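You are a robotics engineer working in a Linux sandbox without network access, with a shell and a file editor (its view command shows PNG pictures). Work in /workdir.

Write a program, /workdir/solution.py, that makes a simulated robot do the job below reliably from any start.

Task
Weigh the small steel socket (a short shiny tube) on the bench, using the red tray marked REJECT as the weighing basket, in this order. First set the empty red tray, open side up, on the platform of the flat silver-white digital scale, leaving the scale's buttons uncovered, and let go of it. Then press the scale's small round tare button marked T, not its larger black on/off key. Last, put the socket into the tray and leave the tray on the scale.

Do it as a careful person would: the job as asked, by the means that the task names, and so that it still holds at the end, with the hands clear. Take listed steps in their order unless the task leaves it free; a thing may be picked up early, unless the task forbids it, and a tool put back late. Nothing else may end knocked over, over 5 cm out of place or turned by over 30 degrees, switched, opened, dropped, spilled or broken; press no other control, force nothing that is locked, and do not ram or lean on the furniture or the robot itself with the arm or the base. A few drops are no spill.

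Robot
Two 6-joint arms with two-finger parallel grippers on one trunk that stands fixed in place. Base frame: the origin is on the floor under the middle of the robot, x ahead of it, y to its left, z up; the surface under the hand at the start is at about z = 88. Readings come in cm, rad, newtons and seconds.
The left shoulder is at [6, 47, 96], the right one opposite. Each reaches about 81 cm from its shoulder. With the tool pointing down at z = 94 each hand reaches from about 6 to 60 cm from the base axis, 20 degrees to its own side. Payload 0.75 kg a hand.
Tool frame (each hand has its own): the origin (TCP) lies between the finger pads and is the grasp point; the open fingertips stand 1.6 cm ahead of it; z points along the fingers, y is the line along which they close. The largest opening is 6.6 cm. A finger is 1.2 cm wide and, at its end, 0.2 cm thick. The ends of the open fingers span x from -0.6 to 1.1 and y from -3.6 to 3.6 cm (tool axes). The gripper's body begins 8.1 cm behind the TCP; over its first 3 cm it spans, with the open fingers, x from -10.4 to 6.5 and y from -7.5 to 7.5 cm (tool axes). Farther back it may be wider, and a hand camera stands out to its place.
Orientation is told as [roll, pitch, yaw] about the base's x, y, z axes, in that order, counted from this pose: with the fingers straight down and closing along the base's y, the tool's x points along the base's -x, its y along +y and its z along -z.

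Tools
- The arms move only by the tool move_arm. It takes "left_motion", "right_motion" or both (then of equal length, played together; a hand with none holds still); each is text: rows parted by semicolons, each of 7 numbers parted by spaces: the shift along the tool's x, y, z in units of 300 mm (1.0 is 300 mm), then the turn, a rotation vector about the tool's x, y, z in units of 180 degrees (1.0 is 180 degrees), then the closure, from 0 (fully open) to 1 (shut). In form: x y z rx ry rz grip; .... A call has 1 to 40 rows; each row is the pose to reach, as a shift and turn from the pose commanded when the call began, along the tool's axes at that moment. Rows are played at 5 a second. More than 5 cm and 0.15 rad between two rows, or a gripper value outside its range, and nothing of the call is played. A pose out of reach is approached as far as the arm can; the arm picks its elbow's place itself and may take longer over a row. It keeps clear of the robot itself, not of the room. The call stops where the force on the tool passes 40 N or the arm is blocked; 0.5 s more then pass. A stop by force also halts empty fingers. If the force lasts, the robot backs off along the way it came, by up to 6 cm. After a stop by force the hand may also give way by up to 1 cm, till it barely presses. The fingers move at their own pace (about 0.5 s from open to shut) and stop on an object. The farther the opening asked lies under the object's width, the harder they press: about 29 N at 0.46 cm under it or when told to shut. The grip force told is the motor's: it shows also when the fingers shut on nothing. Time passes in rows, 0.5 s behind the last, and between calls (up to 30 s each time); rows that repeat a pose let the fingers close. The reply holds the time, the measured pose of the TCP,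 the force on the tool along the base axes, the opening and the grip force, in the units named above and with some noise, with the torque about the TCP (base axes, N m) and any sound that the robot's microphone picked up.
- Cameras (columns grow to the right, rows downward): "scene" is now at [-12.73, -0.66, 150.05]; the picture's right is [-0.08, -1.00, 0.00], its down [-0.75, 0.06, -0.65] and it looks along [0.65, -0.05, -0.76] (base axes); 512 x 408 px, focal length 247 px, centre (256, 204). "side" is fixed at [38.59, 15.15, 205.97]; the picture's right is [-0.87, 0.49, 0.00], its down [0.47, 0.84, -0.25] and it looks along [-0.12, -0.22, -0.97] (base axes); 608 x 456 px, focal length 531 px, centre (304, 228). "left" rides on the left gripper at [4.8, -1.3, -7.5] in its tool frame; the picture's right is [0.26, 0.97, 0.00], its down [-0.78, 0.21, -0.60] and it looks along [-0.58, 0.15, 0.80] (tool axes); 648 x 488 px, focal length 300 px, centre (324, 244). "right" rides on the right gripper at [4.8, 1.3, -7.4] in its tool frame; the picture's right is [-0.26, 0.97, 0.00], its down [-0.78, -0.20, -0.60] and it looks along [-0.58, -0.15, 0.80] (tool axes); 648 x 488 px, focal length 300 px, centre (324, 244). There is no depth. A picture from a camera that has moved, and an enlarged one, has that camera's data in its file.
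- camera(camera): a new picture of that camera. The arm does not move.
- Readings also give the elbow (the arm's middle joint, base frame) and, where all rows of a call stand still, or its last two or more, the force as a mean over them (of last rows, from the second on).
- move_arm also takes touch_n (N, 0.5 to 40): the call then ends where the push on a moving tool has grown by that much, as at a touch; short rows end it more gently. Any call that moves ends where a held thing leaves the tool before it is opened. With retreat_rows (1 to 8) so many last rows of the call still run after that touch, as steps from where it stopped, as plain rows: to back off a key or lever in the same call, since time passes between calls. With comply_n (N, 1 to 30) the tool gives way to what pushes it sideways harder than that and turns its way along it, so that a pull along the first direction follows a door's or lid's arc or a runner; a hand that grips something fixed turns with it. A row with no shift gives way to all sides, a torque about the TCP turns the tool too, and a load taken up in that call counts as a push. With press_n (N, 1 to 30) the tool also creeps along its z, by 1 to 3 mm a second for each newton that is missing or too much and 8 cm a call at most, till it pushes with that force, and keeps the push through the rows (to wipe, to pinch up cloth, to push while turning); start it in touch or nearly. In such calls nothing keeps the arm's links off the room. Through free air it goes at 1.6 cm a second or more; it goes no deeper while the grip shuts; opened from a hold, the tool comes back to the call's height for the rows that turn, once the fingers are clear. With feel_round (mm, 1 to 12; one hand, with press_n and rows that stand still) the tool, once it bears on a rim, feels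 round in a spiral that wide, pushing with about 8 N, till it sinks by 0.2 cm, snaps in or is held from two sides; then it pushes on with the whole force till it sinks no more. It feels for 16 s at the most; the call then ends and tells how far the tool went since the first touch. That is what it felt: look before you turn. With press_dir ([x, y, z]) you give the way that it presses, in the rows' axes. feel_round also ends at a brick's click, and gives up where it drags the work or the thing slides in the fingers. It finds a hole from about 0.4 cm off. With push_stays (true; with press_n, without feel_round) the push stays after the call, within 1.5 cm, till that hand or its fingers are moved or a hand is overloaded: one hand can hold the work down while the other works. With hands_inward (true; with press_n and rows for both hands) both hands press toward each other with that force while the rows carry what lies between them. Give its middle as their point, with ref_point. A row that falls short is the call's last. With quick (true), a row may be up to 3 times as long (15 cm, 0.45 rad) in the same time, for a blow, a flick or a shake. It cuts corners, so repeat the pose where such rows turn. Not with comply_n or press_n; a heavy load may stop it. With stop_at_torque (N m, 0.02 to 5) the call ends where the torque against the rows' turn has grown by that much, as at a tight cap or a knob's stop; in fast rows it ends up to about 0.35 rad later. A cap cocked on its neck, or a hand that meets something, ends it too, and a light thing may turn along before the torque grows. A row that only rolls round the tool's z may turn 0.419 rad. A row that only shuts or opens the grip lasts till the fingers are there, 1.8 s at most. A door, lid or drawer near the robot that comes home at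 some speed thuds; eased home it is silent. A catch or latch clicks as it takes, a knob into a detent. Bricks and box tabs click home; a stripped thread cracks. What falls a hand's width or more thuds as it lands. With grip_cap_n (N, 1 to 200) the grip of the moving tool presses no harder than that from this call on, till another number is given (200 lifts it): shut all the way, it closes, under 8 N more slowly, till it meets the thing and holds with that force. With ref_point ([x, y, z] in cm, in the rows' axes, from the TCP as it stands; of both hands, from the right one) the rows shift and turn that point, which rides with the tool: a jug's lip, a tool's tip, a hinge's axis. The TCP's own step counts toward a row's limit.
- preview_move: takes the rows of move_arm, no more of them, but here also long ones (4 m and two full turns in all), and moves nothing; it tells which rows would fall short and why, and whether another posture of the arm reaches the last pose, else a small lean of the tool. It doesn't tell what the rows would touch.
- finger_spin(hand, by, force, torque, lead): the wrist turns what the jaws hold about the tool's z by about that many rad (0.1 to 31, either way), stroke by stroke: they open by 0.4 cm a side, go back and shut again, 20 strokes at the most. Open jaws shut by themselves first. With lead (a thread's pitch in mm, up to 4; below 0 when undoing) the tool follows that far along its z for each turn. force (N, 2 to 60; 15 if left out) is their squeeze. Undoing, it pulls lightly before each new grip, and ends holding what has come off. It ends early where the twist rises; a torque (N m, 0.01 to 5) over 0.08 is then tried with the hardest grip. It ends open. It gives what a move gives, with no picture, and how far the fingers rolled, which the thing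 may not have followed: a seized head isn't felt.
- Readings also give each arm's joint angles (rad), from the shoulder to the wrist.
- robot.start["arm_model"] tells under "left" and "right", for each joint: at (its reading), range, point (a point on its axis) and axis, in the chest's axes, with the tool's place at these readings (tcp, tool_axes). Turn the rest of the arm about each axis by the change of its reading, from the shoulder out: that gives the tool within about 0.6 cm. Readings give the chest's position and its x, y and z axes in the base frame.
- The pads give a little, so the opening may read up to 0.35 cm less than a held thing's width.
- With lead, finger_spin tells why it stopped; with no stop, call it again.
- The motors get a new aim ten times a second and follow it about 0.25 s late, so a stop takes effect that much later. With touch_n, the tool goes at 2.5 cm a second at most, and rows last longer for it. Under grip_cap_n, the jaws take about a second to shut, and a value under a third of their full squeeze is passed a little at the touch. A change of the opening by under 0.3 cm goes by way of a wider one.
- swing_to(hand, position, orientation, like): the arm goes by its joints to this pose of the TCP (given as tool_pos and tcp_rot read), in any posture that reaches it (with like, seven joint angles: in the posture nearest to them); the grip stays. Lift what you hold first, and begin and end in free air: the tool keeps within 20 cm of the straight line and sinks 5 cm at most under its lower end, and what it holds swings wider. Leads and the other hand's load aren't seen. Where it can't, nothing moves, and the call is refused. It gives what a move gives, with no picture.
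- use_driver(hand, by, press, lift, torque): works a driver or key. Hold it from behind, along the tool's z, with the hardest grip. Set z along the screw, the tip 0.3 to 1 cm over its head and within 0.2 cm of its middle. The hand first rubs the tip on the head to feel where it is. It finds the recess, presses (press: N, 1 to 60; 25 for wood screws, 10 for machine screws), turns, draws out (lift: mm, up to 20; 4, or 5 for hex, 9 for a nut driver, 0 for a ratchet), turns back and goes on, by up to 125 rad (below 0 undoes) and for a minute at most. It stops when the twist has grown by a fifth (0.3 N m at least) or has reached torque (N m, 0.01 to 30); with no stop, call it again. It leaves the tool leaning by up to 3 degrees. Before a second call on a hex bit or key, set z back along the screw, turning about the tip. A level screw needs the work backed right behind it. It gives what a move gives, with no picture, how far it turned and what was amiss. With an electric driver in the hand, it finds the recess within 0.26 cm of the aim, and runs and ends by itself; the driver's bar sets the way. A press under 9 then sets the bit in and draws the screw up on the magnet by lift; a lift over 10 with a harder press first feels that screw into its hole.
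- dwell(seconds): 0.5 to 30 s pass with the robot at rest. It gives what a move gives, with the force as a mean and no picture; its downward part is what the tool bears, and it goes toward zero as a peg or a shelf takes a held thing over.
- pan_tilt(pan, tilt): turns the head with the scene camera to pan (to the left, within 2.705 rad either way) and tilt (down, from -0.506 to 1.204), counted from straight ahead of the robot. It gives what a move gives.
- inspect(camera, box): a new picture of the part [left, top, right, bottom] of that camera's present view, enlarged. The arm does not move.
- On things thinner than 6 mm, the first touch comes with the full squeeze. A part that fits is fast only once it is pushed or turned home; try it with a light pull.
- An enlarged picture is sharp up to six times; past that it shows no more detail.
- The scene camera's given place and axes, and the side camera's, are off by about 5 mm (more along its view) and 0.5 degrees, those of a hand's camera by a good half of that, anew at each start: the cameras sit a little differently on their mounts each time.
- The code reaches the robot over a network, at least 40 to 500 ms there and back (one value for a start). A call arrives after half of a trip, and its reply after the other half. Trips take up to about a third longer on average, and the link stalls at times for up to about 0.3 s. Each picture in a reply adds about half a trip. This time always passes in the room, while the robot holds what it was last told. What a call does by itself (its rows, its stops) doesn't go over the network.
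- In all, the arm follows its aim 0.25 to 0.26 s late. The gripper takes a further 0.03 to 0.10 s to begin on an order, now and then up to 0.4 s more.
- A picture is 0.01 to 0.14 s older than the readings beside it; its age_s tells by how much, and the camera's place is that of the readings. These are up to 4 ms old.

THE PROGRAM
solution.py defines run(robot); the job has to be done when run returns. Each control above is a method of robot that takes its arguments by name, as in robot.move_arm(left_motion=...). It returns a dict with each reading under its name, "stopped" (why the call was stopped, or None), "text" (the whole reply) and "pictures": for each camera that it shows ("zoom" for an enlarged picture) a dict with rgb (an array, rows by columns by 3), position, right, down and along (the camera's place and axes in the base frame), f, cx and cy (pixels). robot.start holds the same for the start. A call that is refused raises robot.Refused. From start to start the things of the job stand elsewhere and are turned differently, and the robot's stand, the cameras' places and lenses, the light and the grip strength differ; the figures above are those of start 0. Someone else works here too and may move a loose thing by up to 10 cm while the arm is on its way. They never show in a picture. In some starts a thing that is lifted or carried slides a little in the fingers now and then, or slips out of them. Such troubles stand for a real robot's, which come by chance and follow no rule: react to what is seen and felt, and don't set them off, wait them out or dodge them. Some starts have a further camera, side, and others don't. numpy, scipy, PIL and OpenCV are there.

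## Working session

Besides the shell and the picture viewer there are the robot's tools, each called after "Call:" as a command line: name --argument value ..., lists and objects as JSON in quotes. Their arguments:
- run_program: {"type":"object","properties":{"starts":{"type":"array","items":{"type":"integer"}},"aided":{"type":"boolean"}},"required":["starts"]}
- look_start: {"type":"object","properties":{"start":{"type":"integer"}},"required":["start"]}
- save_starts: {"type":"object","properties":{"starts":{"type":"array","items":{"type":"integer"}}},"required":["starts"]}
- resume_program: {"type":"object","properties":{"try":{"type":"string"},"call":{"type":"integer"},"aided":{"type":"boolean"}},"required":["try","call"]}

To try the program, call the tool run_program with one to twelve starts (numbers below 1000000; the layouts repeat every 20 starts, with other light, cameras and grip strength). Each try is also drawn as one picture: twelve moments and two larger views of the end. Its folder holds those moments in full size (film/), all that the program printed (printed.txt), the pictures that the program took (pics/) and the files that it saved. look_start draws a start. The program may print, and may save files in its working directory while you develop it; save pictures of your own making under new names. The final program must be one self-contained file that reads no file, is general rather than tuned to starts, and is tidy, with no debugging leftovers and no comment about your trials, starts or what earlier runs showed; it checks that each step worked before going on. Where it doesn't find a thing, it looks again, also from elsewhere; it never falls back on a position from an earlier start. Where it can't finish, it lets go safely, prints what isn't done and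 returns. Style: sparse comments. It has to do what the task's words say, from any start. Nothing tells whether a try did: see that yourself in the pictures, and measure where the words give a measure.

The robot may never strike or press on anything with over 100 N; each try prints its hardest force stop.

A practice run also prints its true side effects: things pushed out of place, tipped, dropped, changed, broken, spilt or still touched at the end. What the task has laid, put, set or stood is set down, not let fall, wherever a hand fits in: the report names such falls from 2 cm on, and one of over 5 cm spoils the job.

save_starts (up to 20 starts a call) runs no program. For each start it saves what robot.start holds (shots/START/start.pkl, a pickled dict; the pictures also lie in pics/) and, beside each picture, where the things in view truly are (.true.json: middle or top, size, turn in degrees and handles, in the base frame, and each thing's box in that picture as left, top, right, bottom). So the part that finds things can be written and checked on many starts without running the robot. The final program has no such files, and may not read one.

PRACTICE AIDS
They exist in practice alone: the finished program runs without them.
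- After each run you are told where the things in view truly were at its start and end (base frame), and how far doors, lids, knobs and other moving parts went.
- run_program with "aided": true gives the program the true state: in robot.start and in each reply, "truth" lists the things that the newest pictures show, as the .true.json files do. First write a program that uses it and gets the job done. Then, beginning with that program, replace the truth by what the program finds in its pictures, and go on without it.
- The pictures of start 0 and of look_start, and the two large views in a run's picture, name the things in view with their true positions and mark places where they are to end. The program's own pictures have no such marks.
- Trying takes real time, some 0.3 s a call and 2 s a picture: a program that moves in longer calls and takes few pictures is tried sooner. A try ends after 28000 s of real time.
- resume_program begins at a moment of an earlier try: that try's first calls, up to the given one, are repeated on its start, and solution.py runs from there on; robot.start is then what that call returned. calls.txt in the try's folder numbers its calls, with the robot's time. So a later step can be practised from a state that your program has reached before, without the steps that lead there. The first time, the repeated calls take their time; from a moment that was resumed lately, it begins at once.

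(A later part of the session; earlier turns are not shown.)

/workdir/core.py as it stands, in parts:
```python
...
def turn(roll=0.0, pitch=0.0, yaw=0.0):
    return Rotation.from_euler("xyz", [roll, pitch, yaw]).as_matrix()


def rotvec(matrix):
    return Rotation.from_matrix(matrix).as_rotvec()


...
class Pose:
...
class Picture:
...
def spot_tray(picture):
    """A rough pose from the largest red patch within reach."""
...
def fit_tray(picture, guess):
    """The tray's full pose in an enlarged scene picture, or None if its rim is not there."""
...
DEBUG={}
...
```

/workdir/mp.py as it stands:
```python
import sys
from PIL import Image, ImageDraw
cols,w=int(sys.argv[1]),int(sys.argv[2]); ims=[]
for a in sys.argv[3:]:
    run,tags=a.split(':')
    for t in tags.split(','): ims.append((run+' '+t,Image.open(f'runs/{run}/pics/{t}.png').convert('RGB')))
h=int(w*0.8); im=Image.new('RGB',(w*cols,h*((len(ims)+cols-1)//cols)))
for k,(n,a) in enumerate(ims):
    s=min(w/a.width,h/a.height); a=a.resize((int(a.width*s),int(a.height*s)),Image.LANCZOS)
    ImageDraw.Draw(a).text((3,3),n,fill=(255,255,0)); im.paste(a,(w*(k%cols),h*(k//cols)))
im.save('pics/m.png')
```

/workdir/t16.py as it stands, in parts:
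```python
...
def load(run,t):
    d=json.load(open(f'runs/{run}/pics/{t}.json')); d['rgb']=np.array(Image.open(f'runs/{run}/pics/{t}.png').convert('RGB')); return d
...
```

Call:
run_program --starts '[64,65,66,67,68,69,70,71,72,73,74,75]'

```text
start 64: the program ran to its end; ended at 111 s after 114 calls; force stops 0; side effects: none; picture: runs/020_start64/film.png
truly, at the start (base frame, cm): parts tray middle [39.3, 26.6, 90.5], turned 4.0 degrees; parts scale pan top [39.5, -7.5, 89.8], turned -90.0 degrees; parts scale tare button middle [26.6, -15.3, 89.9], slid to -0.0 (shut 0.0, open 0.2); socket middle [52.7, -35.2, 89.4], turned -127.0 degrees; scale power key middle [26.6, 0.3, 90.1], slid to -0.0 (shut 0.0, open 0.3); parts scale middle [37.7, -7.5, 88.9], turned -90.0 degrees; tester reset button middle [57.2, 28.0, 94.4], slid to -0.0 (shut 0.0, open 0.3); leak test button middle [57.2, 33.0, 94.4], slid to -0.0 (shut 0.0, open 0.3); lid latch middle [65.0, 23.8, 101.2], turned to 0.0 degrees (shut 0.0, open 95.0)
truly, at the end (base frame, cm): parts tray middle [41.6, -4.9, 92.3], turned 0.0 degrees; parts scale pan top [39.5, -7.5, 89.8], turned -90.0 degrees; parts scale tare button middle [26.6, -15.3, 89.9], slid to -0.0 (shut 0.0, open 0.2); socket middle [38.6, -7.8, 91.6], turned -94.0 degrees; tester power switch middle [52.4, 49.2, 90.8], turned to 40.0 degrees (shut -40.0, open 40.0); leak test button middle [57.2, 33.0, 94.4], slid to -0.0 (shut 0.0, open 0.3); setting block middle [58.0, -73.5, 89.0], turned -94.0 degrees
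truly, parts that move: parts scale tare button slides from 0 (shut) to 2 (open) mm: -0 at the start, -0 to 2 on the way, -0 at the end; scale power key slides from 0 (shut) to 3 (open) mm: -0 at the start, -0 to -0 on the way, -0 at the end; tester reset button slides from 0 (shut) to 3 (open) mm: -0 at the start, -0 to -0 on the way, -0 at the end; leak test button slides from 0 (shut) to 3 (open) mm: -0 at the start, -0 to -0 on the way, -0 at the end; lid latch turns from 0 (shut) to 95 (open) degrees: 0 at the start, 0 to 0 on the way, 0 at the end; tester power switch turns from -40 (shut) to 40 (open) degrees: 40 at the start, 40 to 40 on the way, 40 at the end; leak tester lid turns from 0 (shut) to 100 (open) degrees: -0 at the start, -0 to -0 on the way, -0 at the end; probe plunger slides from 0 (shut) to 60 (open) mm: -0 at the start, -0 to -0 on the way, -0 at the end
Done: the tray is on the scale, the scale was tared and the socket is in the tray.

start 65: the program ran to its end; ended at 113 s after 101 calls; force stops 0; side effects: none; picture: runs/020_start65/film.png
truly, at the start (base frame, cm): parts tray middle [37.3, 16.5, 90.5], turned 86.0 degrees; parts scale pan top [39.5, -12.5, 89.8], turned -90.0 degrees; parts scale tare button middle [26.6, -20.3, 89.9], slid to -0.0 (shut 0.0, open 0.2); socket middle [43.1, -37.2, 89.4], turned 28.0 degrees; tester power switch middle [52.4, 44.2, 90.8], turned to 40.0 degrees (shut -40.0, open 40.0); parts scale middle [37.7, -12.5, 88.9], turned -90.0 degrees; scale power key middle [26.6, -4.7, 90.1], slid to -0.0 (shut 0.0, open 0.3); leak test button middle [57.2, 28.0, 94.4], slid to -0.0 (shut 0.0, open 0.3); tester reset button middle [57.2, 23.0, 94.4], slid to -0.0 (shut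 0.0, open 0.3); lid latch middle [65.0, 18.8, 101.2], turned to 0.0 degrees (shut 0.0, open 95.0); leak tester lid middle [75.9, 32.0, 98.9], turned to -0.0 degrees (shut 0.0, open 100.0)
truly, at the end (base frame, cm): parts tray middle [41.7, -10.1, 92.3], turned 90.0 degrees; parts scale pan top [39.5, -12.5, 89.8], turned -90.0 degrees; parts scale tare button middle [26.6, -20.3, 89.9], slid to -0.0 (shut 0.0, open 0.2); socket middle [38.7, -12.5, 91.6], turned 55.0 degrees; tester power switch middle [52.4, 44.2, 90.8], turned to 40.0 degrees (shut -40.0, open 40.0); leak test button middle [57.2, 28.0, 94.4], slid to -0.0 (shut 0.0, open 0.3)
truly, parts that move: parts scale tare button slides from 0 (shut) to 2 (open) mm: -0 at the start, -0 to 2 on the way, -0 at the end; tester power switch turns from -40 (shut) to 40 (open) degrees: 40 at the start, 40 to 40 on the way, 40 at the end; scale power key slides from 0 (shut) to 3 (open) mm: -0 at the start, -0 to -0 on the way, -0 at the end; leak test button slides from 0 (shut) to 3 (open) mm: -0 at the start, -0 to -0 on the way, -0 at the end; tester reset button slides from 0 (shut) to 3 (open) mm: -0 at the start, -0 to -0 on the way, -0 at the end; lid latch turns from 0 (shut) to 95 (open) degrees: 0 at the start, 0 to 0 on the way, 0 at the end; leak tester lid turns from 0 (shut) to 100 (open) degrees: -0 at the start, -0 to -0 on the way, -0 at the end; probe plunger slides from 0 (shut) to 60 (open) mm: -0 at the start, -0 to -0 on the way, -0 at the end
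Done: the tray is on the scale, the scale was tared and the socket is in the tray.

start 66: the program ran to its end; ended at 103 s after 105 calls; force stops 0; side effects: none; picture: runs/020_start66/film.png
truly, at the start (base frame, cm): parts tray middle [44.4, 24.2, 90.5], turned 17.0 degrees; parts scale pan top [44.5, -7.5, 89.8], turned -90.0 degrees; parts scale tare button middle [31.6, -15.3, 89.9], slid to -0.0 (shut 0.0, open 0.2); socket middle [46.9, -25.0, 89.4], turned -138.0 degrees; scale power key middle [31.6, 0.3, 90.1], slid to -0.0 (shut 0.0, open 0.3); parts scale middle [42.7, -7.5, 88.9], turned -90.0 degrees; tester reset button middle [62.2, 28.0, 94.4], slid to -0.0 (shut 0.0, open 0.3)
truly, at the end (base frame, cm): parts tray middle [46.7, -4.6, 92.3], turned 0.0 degrees; parts scale pan top [44.5, -7.5, 89.8], turned -90.0 degrees; parts scale tare button middle [31.6, -15.3, 89.9], slid to -0.0 (shut 0.0, open 0.2); socket middle [44.6, -7.3, 91.6], turned -153.0 degrees; tester power switch middle [57.4, 49.2, 90.8], turned to 40.0 degrees (shut -40.0, open 40.0)
truly, parts that move: parts scale tare button slides from 0 (shut) to 2 (open) mm: -0 at the start, -0 to 2 on the way, -0 at the end; scale power key slides from 0 (shut) to 3 (open) mm: -0 at the start, -0 to -0 on the way, -0 at the end; tester reset button slides from 0 (shut) to 3 (open) mm: -0 at the start, -0 to -0 on the way, -0 at the end; tester power switch turns from -40 (shut) to 40 (open) degrees: 40 at the start, 40 to 40 on the way, 40 at the end; leak test button slides from 0 (shut) to 3 (open) mm: -0 at the start, -0 to -0 on the way, -0 at the end; lid latch turns from 0 (shut) to 95 (open) degrees: 0 at the start, 0 to 0 on the way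, 0 at the end; leak tester lid turns from 0 (shut) to 100 (open) degrees: -0 at the start, -0 to -0 on the way, -0 at the end
Done: the tray is on the scale, the scale was tared and the socket is in the tray.

start 67: the program ran to its end; ended at 136 s after 124 calls; force stops 0; side effects: none; picture: runs/020_start67/film.png
truly, at the start (base frame, cm): parts tray middle [33.6, 23.0, 90.5], turned 13.0 degrees; parts scale pan top [34.5, -12.5, 89.8], turned -90.0 degrees; parts scale tare button middle [21.6, -20.3, 89.9], slid to -0.0 (shut 0.0, open 0.2); socket middle [47.8, -41.5, 89.4], turned 124.0 degrees; parts scale middle [32.7, -12.5, 88.9], turned -90.0 degrees; scale power key middle [21.6, -4.7, 90.1], slid to -0.0 (shut 0.0, open 0.3); tester reset button middle [52.2, 23.0, 94.4], slid to -0.0 (shut 0.0, open 0.3); lid latch middle [60.0, 18.8, 101.2], turned to 0.0 degrees (shut 0.0, open 95.0); leak test button middle [52.2, 28.0, 94.4], slid to -0.0 (shut 0.0, open 0.3); calibration pallet middle [62.8, -27.5, 95.3], turned -90.0 degrees
truly, at the end (base frame, cm): parts tray middle [36.5, -9.9, 92.3], turned 0.0 degrees; parts scale pan top [34.5, -12.5, 89.8], turned -90.0 degrees; parts scale tare button middle [21.6, -20.3, 89.9], slid to -0.0 (shut 0.0, open 0.2); socket middle [33.5, -14.3, 91.6], turned -172.0 degrees; tester power switch middle [47.4, 44.2, 90.8], turned to 40.0 degrees (shut -40.0, open 40.0); cast housing middle [62.8, -60.0, 94.7], turned -90.0 degrees; leak test button middle [52.2, 28.0, 94.4], slid to -0.0 (shut 0.0, open 0.3); setting block middle [53.0, -78.5, 89.0], turned -94.0 degrees; tester reset button middle [52.2, 23.0, 94.4], slid to -0.0 (shut 0.0, open 0.3)
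truly, parts that move: parts scale tare button slides from 0 (shut) to 2 (open) mm: -0 at the start, -0 to 2 on the way, -0 at the end; scale power key slides from 0 (shut) to 3 (open) mm: -0 at the start, -0 to -0 on the way, -0 at the end; tester reset button slides from 0 (shut) to 3 (open) mm: -0 at the start, -0 to -0 on the way, -0 at the end; lid latch turns from 0 (shut) to 95 (open) degrees: 0 at the start, 0 to 0 on the way, 0 at the end; leak test button slides from 0 (shut) to 3 (open) mm: -0 at the start, -0 to -0 on the way, -0 at the end; tester power switch turns from -40 (shut) to 40 (open) degrees: 40 at the start, 40 to 40 on the way, 40 at the end; leak tester lid turns from 0 (shut) to 100 (open) degrees: -0 at the start, -0 to -0 on the way, -0 at the end; probe plunger slides from 0 (shut) to 60 (open) mm: -0 at the start, -0 to -0 on the way, -0 at the end
Done: the tray is on the scale, the scale was tared and the socket is in the tray.

start 68: the program ran to its end; ended at 144 s after 122 calls; force stops 0; side effects: none; picture: runs/020_start68/film.png
truly, at the start (base frame, cm): parts tray middle [41.6, 16.3, 90.5], turned 85.0 degrees; parts scale pan top [44.5, -12.5, 89.8], turned -90.0 degrees; parts scale tare button middle [31.6, -20.3, 89.9], slid to -0.0 (shut 0.0, open 0.2); socket middle [47.6, -30.4, 89.4], turned -39.0 degrees; scale power key middle [31.6, -4.7, 90.1], slid to -0.0 (shut 0.0, open 0.3); parts scale middle [42.7, -12.5, 88.9], turned -90.0 degrees; tester reset button middle [62.2, 23.0, 94.4], slid to -0.0 (shut 0.0, open 0.3); leak test button middle [62.2, 28.0, 94.4], slid to -0.0 (shut 0.0, open 0.3); lid latch middle [70.0, 18.8, 101.2], turned to 0.0 degrees (shut 0.0, open 95.0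)
truly, at the end (base frame, cm): parts tray middle [46.5, -9.5, 92.3], turned 89.0 degrees; parts scale pan top [44.5, -12.5, 89.8], turned -90.0 degrees; parts scale tare button middle [31.6, -20.3, 89.9], slid to -0.0 (shut 0.0, open 0.2); socket middle [43.6, -13.0, 91.6], turned -17.0 degrees; tester power switch middle [57.4, 44.2, 90.8], turned to 40.0 degrees (shut -40.0, open 40.0)
truly, parts that move: parts scale tare button slides from 0 (shut) to 2 (open) mm: -0 at the start, -0 to 2 on the way, -0 at the end; scale power key slides from 0 (shut) to 3 (open) mm: -0 at the start, -0 to -0 on the way, -0 at the end; tester reset button slides from 0 (shut) to 3 (open) mm: -0 at the start, -0 to -0 on the way, -0 at the end; leak test button slides from 0 (shut) to 3 (open) mm: -0 at the start, -0 to -0 on the way, -0 at the end; lid latch turns from 0 (shut) to 95 (open) degrees: 0 at the start, 0 to 0 on the way, 0 at the end; tester power switch turns from -40 (shut) to 40 (open) degrees: 40 at the start, 40 to 40 on the way, 40 at the end; leak tester lid turns from 0 (shut) to 100 (open) degrees: -0 at the start, -0 to -0 on the way, -0 at the end; probe plunger slides from 0 (shut) to 60 (open) mm: -0 at the start, -0 to -0 on the way, -0 at the end
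Done: the tray is on the scale, the scale was tared and the socket is in the tray.

start 69: the program ran to its end; ended at 108 s after 101 calls; force stops 0; side effects: none; picture: runs/020_start69/film.png
truly, at the start (base frame, cm): parts tray middle [36.9, 14.3, 90.5], turned -1.0 degrees; parts scale pan top [39.5, -17.5, 89.8], turned -90.0 degrees; parts scale tare button middle [26.6, -25.3, 89.9], slid to -0.0 (shut 0.0, open 0.2); socket middle [45.9, -35.9, 89.4], turned -102.0 degrees; parts scale middle [37.7, -17.5, 88.9], turned -90.0 degrees; scale power key middle [26.6, -9.7, 90.1], slid to -0.0 (shut 0.0, open 0.3); tester reset button middle [57.2, 18.0, 94.4], slid to -0.0 (shut 0.0, open 0.3); leak test button middle [57.2, 23.0, 94.4], slid to -0.0 (shut 0.0, open 0.3); lid latch middle [65.0, 13.8, 101.2], turned to 0.0 degrees (shut 0.0, open 95.0)
truly, at the end (base frame, cm): parts tray middle [41.7, -14.7, 92.3], turned 0.0 degrees; parts scale pan top [39.5, -17.5, 89.8], turned -90.0 degrees; parts scale tare button middle [26.6, -25.3, 89.9], slid to -0.0 (shut 0.0, open 0.2); socket middle [39.0, -18.1, 91.6], turned -130.0 degrees; tester power switch middle [52.4, 39.2, 90.8], turned to 40.0 degrees (shut -40.0, open 40.0); parts scale middle [37.7, -17.5, 88.9], turned -90.0 degrees
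truly, parts that move: parts scale tare button slides from 0 (shut) to 2 (open) mm: -0 at the start, -0 to 2 on the way, -0 at the end; scale power key slides from 0 (shut) to 3 (open) mm: -0 at the start, -0 to -0 on the way, -0 at the end; tester reset button slides from 0 (shut) to 3 (open) mm: -0 at the start, -0 to -0 on the way, -0 at the end; leak test button slides from 0 (shut) to 3 (open) mm: -0 at the start, -0 to -0 on the way, -0 at the end; lid latch turns from 0 (shut) to 95 (open) degrees: 0 at the start, 0 to 0 on the way, 0 at the end; tester power switch turns from -40 (shut) to 40 (open) degrees: 40 at the start, 40 to 40 on the way, 40 at the end; leak tester lid turns from 0 (shut) to 100 (open) degrees: -0 at the start, -0 to -0 on the way, -0 at the end; probe plunger slides from 0 (shut) to 60 (open) mm: -0 at the start, -0 to -0 on the way, -0 at the end
Done: the tray is on the scale, the scale was tared and the socket is in the tray.

start 70: the program ran to its end; ended at 100 s after 100 calls; force stops 0; side effects: none; picture: runs/020_start70/film.png
truly, at the start (base frame, cm): parts tray middle [34.1, 22.6, 90.5], turned -68.0 degrees; parts scale pan top [34.5, -7.5, 89.8], turned -90.0 degrees; parts scale tare button middle [21.6, -15.3, 89.9], slid to -0.0 (shut 0.0, open 0.2); socket middle [39.8, -24.7, 89.4], turned -171.0 degrees; parts scale middle [32.7, -7.5, 88.9], turned -90.0 degrees; scale power key middle [21.6, 0.3, 90.1], slid to -0.0 (shut 0.0, open 0.3); tester reset button middle [52.2, 28.0, 94.4], slid to -0.0 (shut 0.0, open 0.3); lid latch middle [60.0, 23.8, 101.2], turned to 0.0 degrees (shut 0.0, open 95.0); leak test button middle [52.2, 33.0, 94.4], slid to -0.0 (shut 0.0, open 0.3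); calibration pallet middle [62.8, -22.5, 95.3], turned -90.0 degrees
truly, at the end (base frame, cm): parts tray middle [36.7, -4.7, 92.3], turned -90.0 degrees; parts scale pan top [34.5, -7.5, 89.8], turned -90.0 degrees; parts scale tare button middle [21.6, -15.3, 89.9], slid to -0.0 (shut 0.0, open 0.2); socket middle [34.7, -7.5, 91.6], turned -180.0 degrees; tester power switch middle [47.4, 49.2, 90.8], turned to 40.0 degrees (shut -40.0, open 40.0); leak test button middle [52.2, 33.0, 94.4], slid to -0.0 (shut 0.0, open 0.3); tester reset button middle [52.2, 28.0, 94.4], slid to -0.0 (shut 0.0, open 0.3); setting block middle [53.0, -73.5, 89.0], turned -94.0 degrees; cast housing middle [62.8, -55.0, 94.7], turned -90.0 degrees
truly, parts that move: parts scale tare button slides from 0 (shut) to 2 (open) mm: -0 at the start, -0 to 2 on the way, -0 at the end; scale power key slides from 0 (shut) to 3 (open) mm: -0 at the start, -0 to -0 on the way, -0 at the end; tester reset button slides from 0 (shut) to 3 (open) mm: -0 at the start, -0 to -0 on the way, -0 at the end; lid latch turns from 0 (shut) to 95 (open) degrees: 0 at the start, 0 to 0 on the way, 0 at the end; leak test button slides from 0 (shut) to 3 (open) mm: -0 at the start, -0 to -0 on the way, -0 at the end; tester power switch turns from -40 (shut) to 40 (open) degrees: 40 at the start, 40 to 40 on the way, 40 at the end; leak tester lid turns from 0 (shut) to 100 (open) degrees: -0 at the start, -0 to -0 on the way, -0 at the end; probe plunger slides from 0 (shut) to 60 (open) mm: -0 at the start, -0 to -0 on the way, -0 at the end
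Done: the tray is on the scale, the scale was tared and the socket is in the tray.

start 71: the program ran to its end; ended at 114 s after 99 calls; force stops 0; side effects: none; picture: runs/020_start71/film.png
truly, at the start (base frame, cm): parts tray middle [36.7, 13.2, 90.5], turned -93.0 degrees; parts scale pan top [39.5, -17.5, 89.8], turned -90.0 degrees; parts scale tare button middle [26.6, -25.3, 89.9], slid to -0.0 (shut 0.0, open 0.2); socket middle [38.3, -32.5, 89.4], turned -149.0 degrees; scale power key middle [26.6, -9.7, 90.1], slid to -0.0 (shut 0.0, open 0.3); parts scale middle [37.7, -17.5, 88.9], turned -90.0 degrees; tester reset button middle [57.2, 18.0, 94.4], slid to -0.0 (shut 0.0, open 0.3); leak test button middle [57.2, 23.0, 94.4], slid to -0.0 (shut 0.0, open 0.3); lid latch middle [65.0, 13.8, 101.2], turned to 0.0 degrees (shut 0.0, open 95.0)
truly, at the end (base frame, cm): parts tray middle [41.7, -14.9, 92.3], turned -90.0 degrees; parts scale pan top [39.5, -17.5, 89.8], turned -90.0 degrees; parts scale tare button middle [26.6, -25.3, 89.9], slid to -0.0 (shut 0.0, open 0.2); socket middle [39.3, -17.0, 91.6], turned 166.0 degrees; tester power switch middle [52.4, 39.2, 90.8], turned to 40.0 degrees (shut -40.0, open 40.0)
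truly, parts that move: parts scale tare button slides from 0 (shut) to 2 (open) mm: -0 at the start, -0 to 2 on the way, -0 at the end; scale power key slides from 0 (shut) to 3 (open) mm: -0 at the start, -0 to -0 on the way, -0 at the end; tester reset button slides from 0 (shut) to 3 (open) mm: -0 at the start, -0 to -0 on the way, -0 at the end; leak test button slides from 0 (shut) to 3 (open) mm: -0 at the start, -0 to -0 on the way, -0 at the end; lid latch turns from 0 (shut) to 95 (open) degrees: 0 at the start, 0 to 0 on the way, 0 at the end; tester power switch turns from -40 (shut) to 40 (open) degrees: 40 at the start, 40 to 40 on the way, 40 at the end; leak tester lid turns from 0 (shut) to 100 (open) degrees: -0 at the start, -0 to -0 on the way, -0 at the end
Done: the tray is on the scale, the scale was tared and the socket is in the tray.

start 72: the program ran to its end; ended at 127 s after 99 calls; force stops 0; side effects: none; picture: runs/020_start72/film.png
truly, at the start (base frame, cm): parts tray middle [33.8, 20.2, 90.5], turned 109.0 degrees; parts scale pan top [34.5, -12.5, 89.8], turned -90.0 degrees; parts scale tare button middle [21.6, -20.3, 89.9], slid to -0.0 (shut 0.0, open 0.2); socket middle [32.4, -44.6, 89.4], turned -118.0 degrees; parts scale middle [32.7, -12.5, 88.9], turned -90.0 degrees; scale power key middle [21.6, -4.7, 90.1], slid to -0.0 (shut 0.0, open 0.3); tester reset button middle [52.2, 23.0, 94.4], slid to -0.0 (shut 0.0, open 0.3); lid latch middle [60.0, 18.8, 101.2], turned to 0.0 degrees (shut 0.0, open 95.0); leak test button middle [52.2, 28.0, 94.4], slid to -0.0 (shut 0.0, open 0.3); calibration pallet middle [62.8, -27.5, 95.3], turned -90.0 degrees
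truly, at the end (base frame, cm): parts tray middle [36.5, -9.7, 92.3], turned 90.0 degrees; parts scale pan top [34.5, -12.5, 89.8], turned -90.0 degrees; parts scale tare button middle [21.6, -20.3, 89.9], slid to -0.0 (shut 0.0, open 0.2); socket middle [35.6, -12.9, 91.6], turned -86.0 degrees; tester power switch middle [47.4, 44.2, 90.8], turned to 40.0 degrees (shut -40.0, open 40.0); leak test button middle [52.2, 28.0, 94.4], slid to -0.0 (shut 0.0, open 0.3); cast housing middle [62.8, -60.0, 94.7], turned -90.0 degrees; setting block middle [53.0, -78.5, 89.0], turned -94.0 degrees; tester reset button middle [52.2, 23.0, 94.4], slid to -0.0 (shut 0.0, open 0.3)
truly, parts that move: parts scale tare button slides from 0 (shut) to 2 (open) mm: -0 at the start, -0 to 1.7 on the way, -0 at the end; scale power key slides from 0 (shut) to 3 (open) mm: -0 at the start, -0 to -0 on the way, -0 at the end; tester reset button slides from 0 (shut) to 3 (open) mm: -0 at the start, -0 to -0 on the way, -0 at the end; lid latch turns from 0 (shut) to 95 (open) degrees: 0 at the start, 0 to 0 on the way, 0 at the end; leak test button slides from 0 (shut) to 3 (open) mm: -0 at the start, -0 to -0 on the way, -0 at the end; tester power switch turns from -40 (shut) to 40 (open) degrees: 40 at the start, 40 to 40 on the way, 40 at the end; leak tester lid turns from 0 (shut) to 100 (open) degrees: -0 at the start, -0 to -0 on the way, -0 at the end; probe plunger slides from 0 (shut) to 60 (open) mm: -0 at the start, -0 to -0 on the way, -0 at the end
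Done: the tray is on the scale, the scale was tared and the socket is in the tray.

start 73: the program ran to its end; ended at 135 s after 126 calls; force stops 0; side effects: none; picture: runs/020_start73/film.png
truly, at the start (base frame, cm): parts tray middle [40.4, 17.5, 90.5], turned -85.0 degrees; parts scale pan top [39.5, -12.5, 89.8], turned -90.0 degrees; parts scale tare button middle [26.6, -20.3, 89.9], slid to -0.0 (shut 0.0, open 0.2); socket middle [50.1, -32.2, 89.4], turned -12.0 degrees; scale power key middle [26.6, -4.7, 90.1], slid to -0.0 (shut 0.0, open 0.3); parts scale middle [37.7, -12.5, 88.9], turned -90.0 degrees; tester reset button middle [57.2, 23.0, 94.4], slid to -0.0 (shut 0.0, open 0.3); leak test button middle [57.2, 28.0, 94.4], slid to -0.0 (shut 0.0, open 0.3); lid latch middle [65.0, 18.8, 101.2], turned to 0.0 degrees (shut 0.0, open 95.0)
truly, at the end (base frame, cm): parts tray middle [41.1, -9.2, 92.3], turned -92.0 degrees; parts scale pan top [39.5, -12.5, 89.8], turned -90.0 degrees; parts scale tare button middle [26.6, -20.3, 89.9], slid to -0.0 (shut 0.0, open 0.2); socket middle [38.3, -10.7, 91.6], turned 14.0 degrees; tester power switch middle [52.4, 44.2, 90.8], turned to 40.0 degrees (shut -40.0, open 40.0); leak test button middle [57.2, 28.0, 94.4], slid to -0.0 (shut 0.0, open 0.3)
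truly, parts that move: parts scale tare button slides from 0 (shut) to 2 (open) mm: -0 at the start, -0 to 2 on the way, -0 at the end; scale power key slides from 0 (shut) to 3 (open) mm: -0 at the start, -0 to -0 on the way, -0 at the end; tester reset button slides from 0 (shut) to 3 (open) mm: -0 at the start, -0 to -0 on the way, -0 at the end; leak test button slides from 0 (shut) to 3 (open) mm: -0 at the start, -0 to -0 on the way, -0 at the end; lid latch turns from 0 (shut) to 95 (open) degrees: 0 at the start, 0 to 0 on the way, 0 at the end; tester power switch turns from -40 (shut) to 40 (open) degrees: 40 at the start, 40 to 40 on the way, 40 at the end; leak tester lid turns from 0 (shut) to 100 (open) degrees: -0 at the start, -0 to -0 on the way, -0 at the end; probe plunger slides from 0 (shut) to 60 (open) mm: -0 at the start, -0 to -0 on the way, -0 at the end
Done: the tray is on the scale, the scale was tared and the socket is in the tray.

start 74: the program ran to its end; ended at 120 s after 116 calls; force stops 0; side effects: none; picture: runs/020_start74/film.png
truly, at the start (base frame, cm): parts tray middle [36.8, 22.8, 90.5], turned 2.0 degrees; parts scale pan top [39.5, -12.5, 89.8], turned -90.0 degrees; parts scale tare button middle [26.6, -20.3, 89.9], slid to -0.0 (shut 0.0, open 0.2); socket middle [45.7, -35.2, 89.4], turned -134.0 degrees; scale power key middle [26.6, -4.7, 90.1], slid to -0.0 (shut 0.0, open 0.3); parts scale middle [37.7, -12.5, 88.9], turned -90.0 degrees; tester reset button middle [57.2, 23.0, 94.4], slid to -0.0 (shut 0.0, open 0.3); leak test button middle [57.2, 28.0, 94.4], slid to -0.0 (shut 0.0, open 0.3); lid latch middle [65.0, 18.8, 101.2], turned to 0.0 degrees (shut 0.0, open 95.0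); calibration pallet middle [67.8, -27.5, 95.3], turned -90.0 degrees
truly, at the end (base frame, cm): parts tray middle [41.8, -9.6, 92.3], turned 0.0 degrees; parts scale pan top [39.5, -12.5, 89.8], turned -90.0 degrees; parts scale tare button middle [26.6, -20.3, 89.9], slid to -0.0 (shut 0.0, open 0.2); socket middle [39.4, -12.4, 91.6], turned -114.0 degrees; tester power switch middle [52.4, 44.2, 90.8], turned to 40.0 degrees (shut -40.0, open 40.0)
truly, parts that move: parts scale tare button slides from 0 (shut) to 2 (open) mm: -0 at the start, -0 to 2 on the way, -0 at the end; scale power key slides from 0 (shut) to 3 (open) mm: -0 at the start, -0 to -0 on the way, -0 at the end; tester reset button slides from 0 (shut) to 3 (open) mm: -0 at the start, -0 to -0 on the way, -0 at the end; leak test button slides from 0 (shut) to 3 (open) mm: -0 at the start, -0 to -0 on the way, -0 at the end; lid latch turns from 0 (shut) to 95 (open) degrees: 0 at the start, 0 to 0 on the way, 0 at the end; tester power switch turns from -40 (shut) to 40 (open) degrees: 40 at the start, 40 to 40 on the way, 40 at the end; leak tester lid turns from 0 (shut) to 100 (open) degrees: -0 at the start, -0 to -0 on the way, -0 at the end; probe plunger slides from 0 (shut) to 60 (open) mm: -0 at the start, -0 to -0 on the way, -0 at the end
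Done: the tray is on the scale, the scale was tared and the socket is in the tray.

start 75: the program ran to its end; ended at 108 s after 99 calls; force stops 0; side effects: none; picture: runs/020_start75/film.png
truly, at the start (base frame, cm): parts tray middle [40.5, 24.1, 90.5], turned 93.0 degrees; parts scale pan top [39.5, -12.5, 89.8], turned -90.0 degrees; parts scale tare button middle [26.6, -20.3, 89.9], slid to -0.0 (shut 0.0, open 0.2); socket middle [29.4, -34.1, 89.4], turned 142.0 degrees; parts scale middle [37.7, -12.5, 88.9], turned -90.0 degrees; scale power key middle [26.6, -4.7, 90.1], slid to -0.0 (shut 0.0, open 0.3); tester reset button middle [57.2, 23.0, 94.4], slid to -0.0 (shut 0.0, open 0.3); leak test button middle [57.2, 28.0, 94.4], slid to -0.0 (shut 0.0, open 0.3); lid latch middle [65.0, 18.8, 101.2], turned to 0.0 degrees (shut 0.0, open 95.0); calibration pallet middle [67.8, -27.5, 95.3], turned -90.0 degrees
truly, at the end (base frame, cm): parts tray middle [41.4, -9.8, 92.3], turned 90.0 degrees; parts scale pan top [39.5, -12.5, 89.8], turned -90.0 degrees; parts scale tare button middle [26.6, -20.3, 89.9], slid to -0.0 (shut 0.0, open 0.2); socket middle [39.2, -12.6, 91.6], turned -174.0 degrees; tester power switch middle [52.4, 44.2, 90.8], turned to 40.0 degrees (shut -40.0, open 40.0); leak test button middle [57.2, 28.0, 94.4], slid to -0.0 (shut 0.0, open 0.3)
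truly, parts that move: parts scale tare button slides from 0 (shut) to 2 (open) mm: -0 at the start, -0 to 2 on the way, -0 at the end; scale power key slides from 0 (shut) to 3 (open) mm: -0 at the start, -0 to -0 on the way, -0 at the end; tester reset button slides from 0 (shut) to 3 (open) mm: -0 at the start, -0 to -0 on the way, -0 at the end; leak test button slides from 0 (shut) to 3 (open) mm: -0 at the start, -0 to -0 on the way, -0 at the end; lid latch turns from 0 (shut) to 95 (open) degrees: 0 at the start, 0 to 0 on the way, 0 at the end; tester power switch turns from -40 (shut) to 40 (open) degrees: 40 at the start, 40 to 40 on the way, 40 at the end; leak tester lid turns from 0 (shut) to 100 (open) degrees: -0 at the start, -0 to -0 on the way, -0 at the end
Done: the tray is on the scale, the scale was tared and the socket is in the tray.
```

```bash
cd /workdir && for s in 64 65 66 67 68 69 70 71 72 73 74 75; do printf "$s "; awk '{printf "%s", ($4=="move_arm"?"m":$4=="camera"?"c":$4=="inspect"?"i":$4=="swing_to"?"|":"p")}' runs/020_start$s/calls.txt | cut -c5-; echo; done | grep .
cat > t18.py <<'E'
import sys,json,glob,os
from core import *
from PIL import Image
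for run in sys.argv[1:]:
    out=[]; last=None
    for f in sorted(glob.glob(f'runs/{run}/pics/*_zoom.json')):
        d=json.load(open(f))
        if d['position'][2]<140: continue
        d['rgb']=np.array(Image.open(f[:-4]+'png').convert('RGB')); p=Picture(d)
        try: g=spot_tray(p); tr=g and fit_tray(p,g)
        except Exception: tr=None
        if tr and (last is None or np.abs(tr.pos-last).max()>0.25):
            last=tr.pos; out.append(f'{os.path.basename(f)[:3]}:{tr.pos[0]:.1f},{tr.pos[1]:.1f},{tr.pos[2]:.1f}/{np.degrees(tr.yaw):.0f}')
    print(run,' '.join(out))
E
python3 t18.py 020_start64 020_start67 020_start68 020_start73 020_start74
python3 - <<'E'
import glob,os,subprocess
a=[]
for s in range(64,76):
    z=sorted(glob.glob(f'/workdir/runs/020_start{s}/pics/*_zoom.png'))[-2]; a.append(f'020_start{s}:{os.path.basename(z)[:-4]}')
subprocess.run(['python3','mp.py','4','340']+a)
E
```

```text
64 pccccicicimmicmimm|cicimmicmicmimimimimimiimimimmm|cicimmcimcimcimmmmm|ciciiiiiiimmcimcimcimcimmmmimmmmm|cicii
65 pccccicicimmicmicmimimimimimiimimimmm|cicimmcimcimcimmmmm|ciciiiiiiimmcimcimcimcimmmmimmmmm|cicii
66 pccccicicimmicmicmimimimimimiimimimimmm|cicimmcimcimcimmmmm|ciciiiiiiiiimmcimcimcimcimmmmimmmmm|cicii
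67 pccccicicimmicmicmimimimimmm|cicimmicmicmimimimimimiimimimmm|cicimmcimcimcimmmmm|ciciiiiiiimmcimcimcimcimmmmimmmmm|cicii
68 pccccicicimmicmicmimimimimimiimimimimimmm|cicimmcimcimcimmmmm|ciciiiiiiimmcimcimm|ciciiiimmcimcimcimcimmmmimmmmm|cicii
69 pccccicicimmicmicmimimimimimiimimimmm|cicimmcimcimcimmmmm|ciciiiiiiimmcimcimcimcimmmmimmmmm|cicii
70 pccccicicimmicmicmimimimimiimimimmm|cicimmcimcimcimmmmm|ciciiiiiiiimmcimcimcimcimmmmimmmmm|cicii
71 pccccicicimmicmicmimimimimimiimimimmm|cicimmcimcimcimmmmm|ciciiiiimmcimcimcimcimmmmimmmmm|cicii
72 pccccicicimmicmicmimimimimimiimimimmm|cicimmcimcimcimmmmm|ciciiiiimmcimcimcimcimmmmimmmmm|cicii
73 pccccicicimmicmimm|cicimmimm|cicimmicmicmimimimimimiimimimimmm|cicimmcimcimcimmmmm|ciciiiiiiimmcimcimcimcimmmmimmmmm|cicii
74 pccccicicimmicmimm|cicimmicmicmimimimimimiimimimimmm|cicimmcimcimcimmmmm|ciciiiiiiimmcimcimcimcimmmmimmmmm|cicii
75 pccccicicimmicmicmimimimimimiimimimmm|cicimmcimcimcimmmmm|ciciiiiimmcimcimcimcimmmmimmmmm|cicii
020_start64 011:38.7,27.4,93.5/5 021:39.7,21.2,93.4/6 042:39.7,20.7,93.4/6 044:38.2,20.7,96.1/5 046:38.2,20.7,97.6/5 049:39.5,13.1,98.3/0 051:41.2,-4.3,96.9/0 055:41.3,-4.3,96.2/0 057:41.1,-4.2,95.2/0
020_start67 011:33.8,23.2,93.5/13 028:33.9,22.8,93.5/13 030:33.1,22.9,95.5/15 032:33.0,23.1,93.5/16 057:32.3,23.2,95.9/18 059:32.5,23.3,98.0/18 062:34.5,7.4,97.3/-0 064:36.8,-10.0,97.1/-0 068:36.6,-10.0,96.7/-0 070:36.6,-9.9,95.4/-1
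020_start68 011:42.2,15.9,93.1/-5 031:40.9,15.7,94.1/-4 033:41.3,15.7,96.9/-3 036:45.1,6.9,98.1/-1 038:47.0,-10.5,96.6/0 042:47.2,-10.6,96.2/-0 045:47.1,-10.2,95.3/-1 047:46.8,-10.0,95.2/-2 057:46.8,-10.1,94.9/-2
020_start73 011:40.7,18.0,93.4/5 022:40.9,15.0,93.3/5 033:46.6,15.2,87.2/5 039:40.9,15.0,93.4/5 056:40.0,15.0,95.3/7 058:40.1,15.0,97.6/8 061:40.3,8.0,98.6/0 064:42.0,-9.6,96.2/-1 067:42.1,-9.6,95.7/-0 069:41.9,-9.1,96.0/-1 072:41.6,-9.0,95.0/-2
020_start74 011:37.5,23.1,93.2/2 022:39.9,25.3,93.2/2 028:40.6,25.9,93.3/2 043:40.6,25.4,93.3/2 045:39.0,25.4,95.5/1 047:39.0,25.6,97.4/1 050:40.6,7.2,98.0/0 052:42.8,-9.6,95.9/1 056:42.5,-9.8,95.7/0 058:42.5,-9.7,95.4/-0 070:42.5,-9.5,95.2/0
```

View /workdir/pics/m.png

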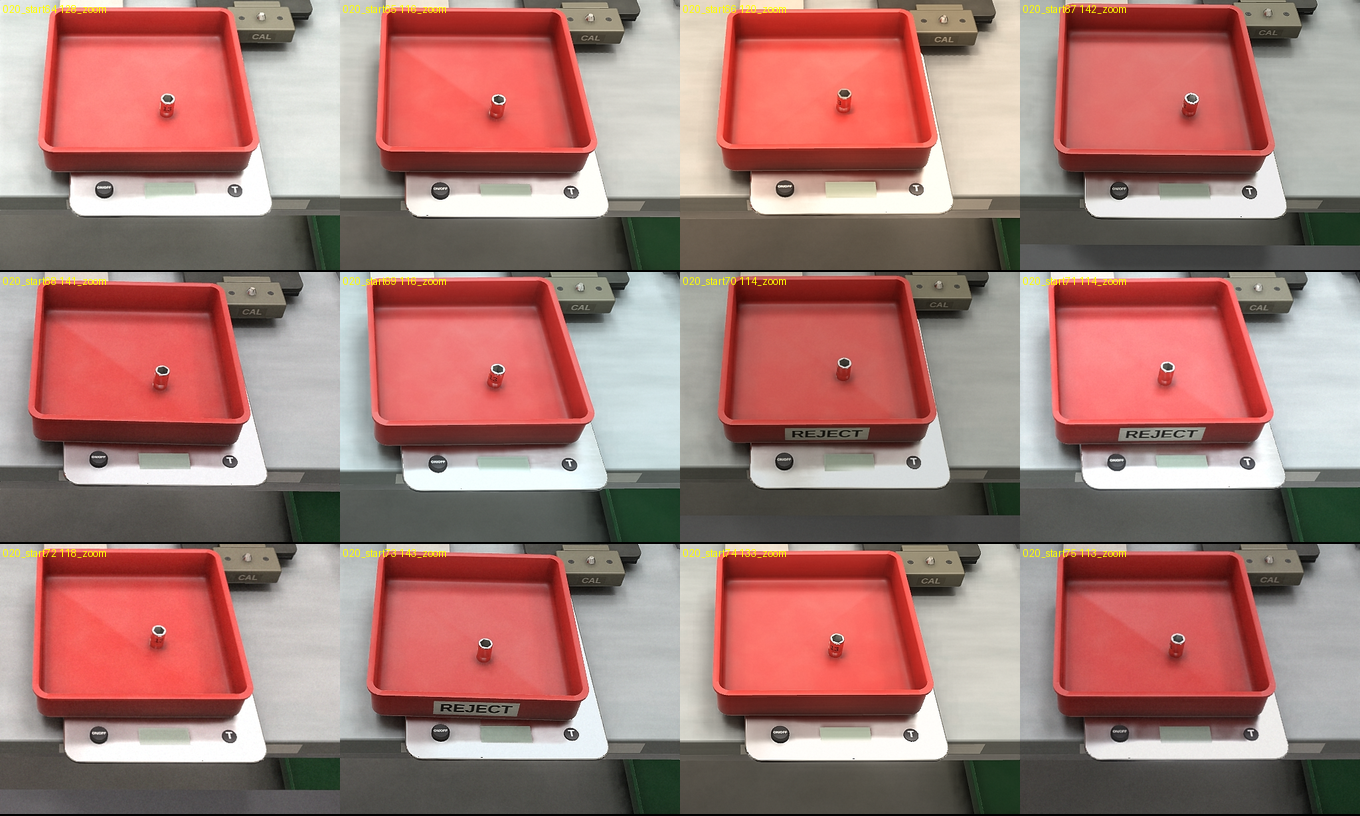

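```bash
cd /workdir && cat > t19.py <<'E'
import json
from core import *
from PIL import Image
def load(run,t):
    d=json.load(open(f'runs/{run}/pics/{t}.json')); d['rgb']=np.array(Image.open(f'runs/{run}/pics/{t}.png').convert('RGB')); return Picture(d)
g=Pose(np.array([40.9,15.0,93.4]),turn(yaw=np.radians(5)))
for t in ('022_zoom','033_zoom','039_zoom'):
    tr=fit_tray(load('020_start73',t),g); print(t,tr and (tr.pos.round(2),np.degrees(rotvec(tr.rot)).round(1)),DEBUG['sides'])
E
python3 t19.py; ls runs/020_start73/pics | grep png | sed -n 12,30p | tr '\n' ' '; echo; ls runs/020_start68/pics | grep png | sed -n 38,60p | tr '\n' ' '
```

```text
022_zoom (array([40.94, 14.96, 93.34]), array([ 0.4, -0.1,  4.7])) [30 30 30 30]
033_zoom (array([46.58, 15.2 , 87.17]), array([ 1., -7.,  5.])) [29 11 29 30]
039_zoom (array([40.92, 14.96, 93.36]), array([ 0.4, -0.1,  4.7])) [30 30 30 30]
014_scene.png 015_zoom.png 018_zoom.png 019_left.png 022_zoom.png 027_scene.png 028_zoom.png 029_scene.png 030_zoom.png 033_zoom.png 038_scene.png 039_zoom.png 040_scene.png 041_zoom.png 044_zoom.png 045_left.png 048_zoom.png 049_left.png 051_zoom.png 
070_zoom.png 079_scene.png 080_zoom.png 081_scene.png 082_zoom.png 083_zoom.png 084_zoom.png 085_zoom.png 086_zoom.png 088_zoom.png 089_zoom.png 093_right.png 094_zoom.png 096_right.png 097_zoom.png 102_scene.png 103_zoom.png 104_scene.png 105_zoom.png 106_zoom.png 107_zoom.png 108_zoom.png 112_right.png 
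```

```bash
cd /workdir && python3 mp.py 3 400 020_start73:030_zoom,033_zoom,044_zoom 020_start68:094_zoom,097_zoom 020_start67:030_zoom
```

```text
(no output)
```

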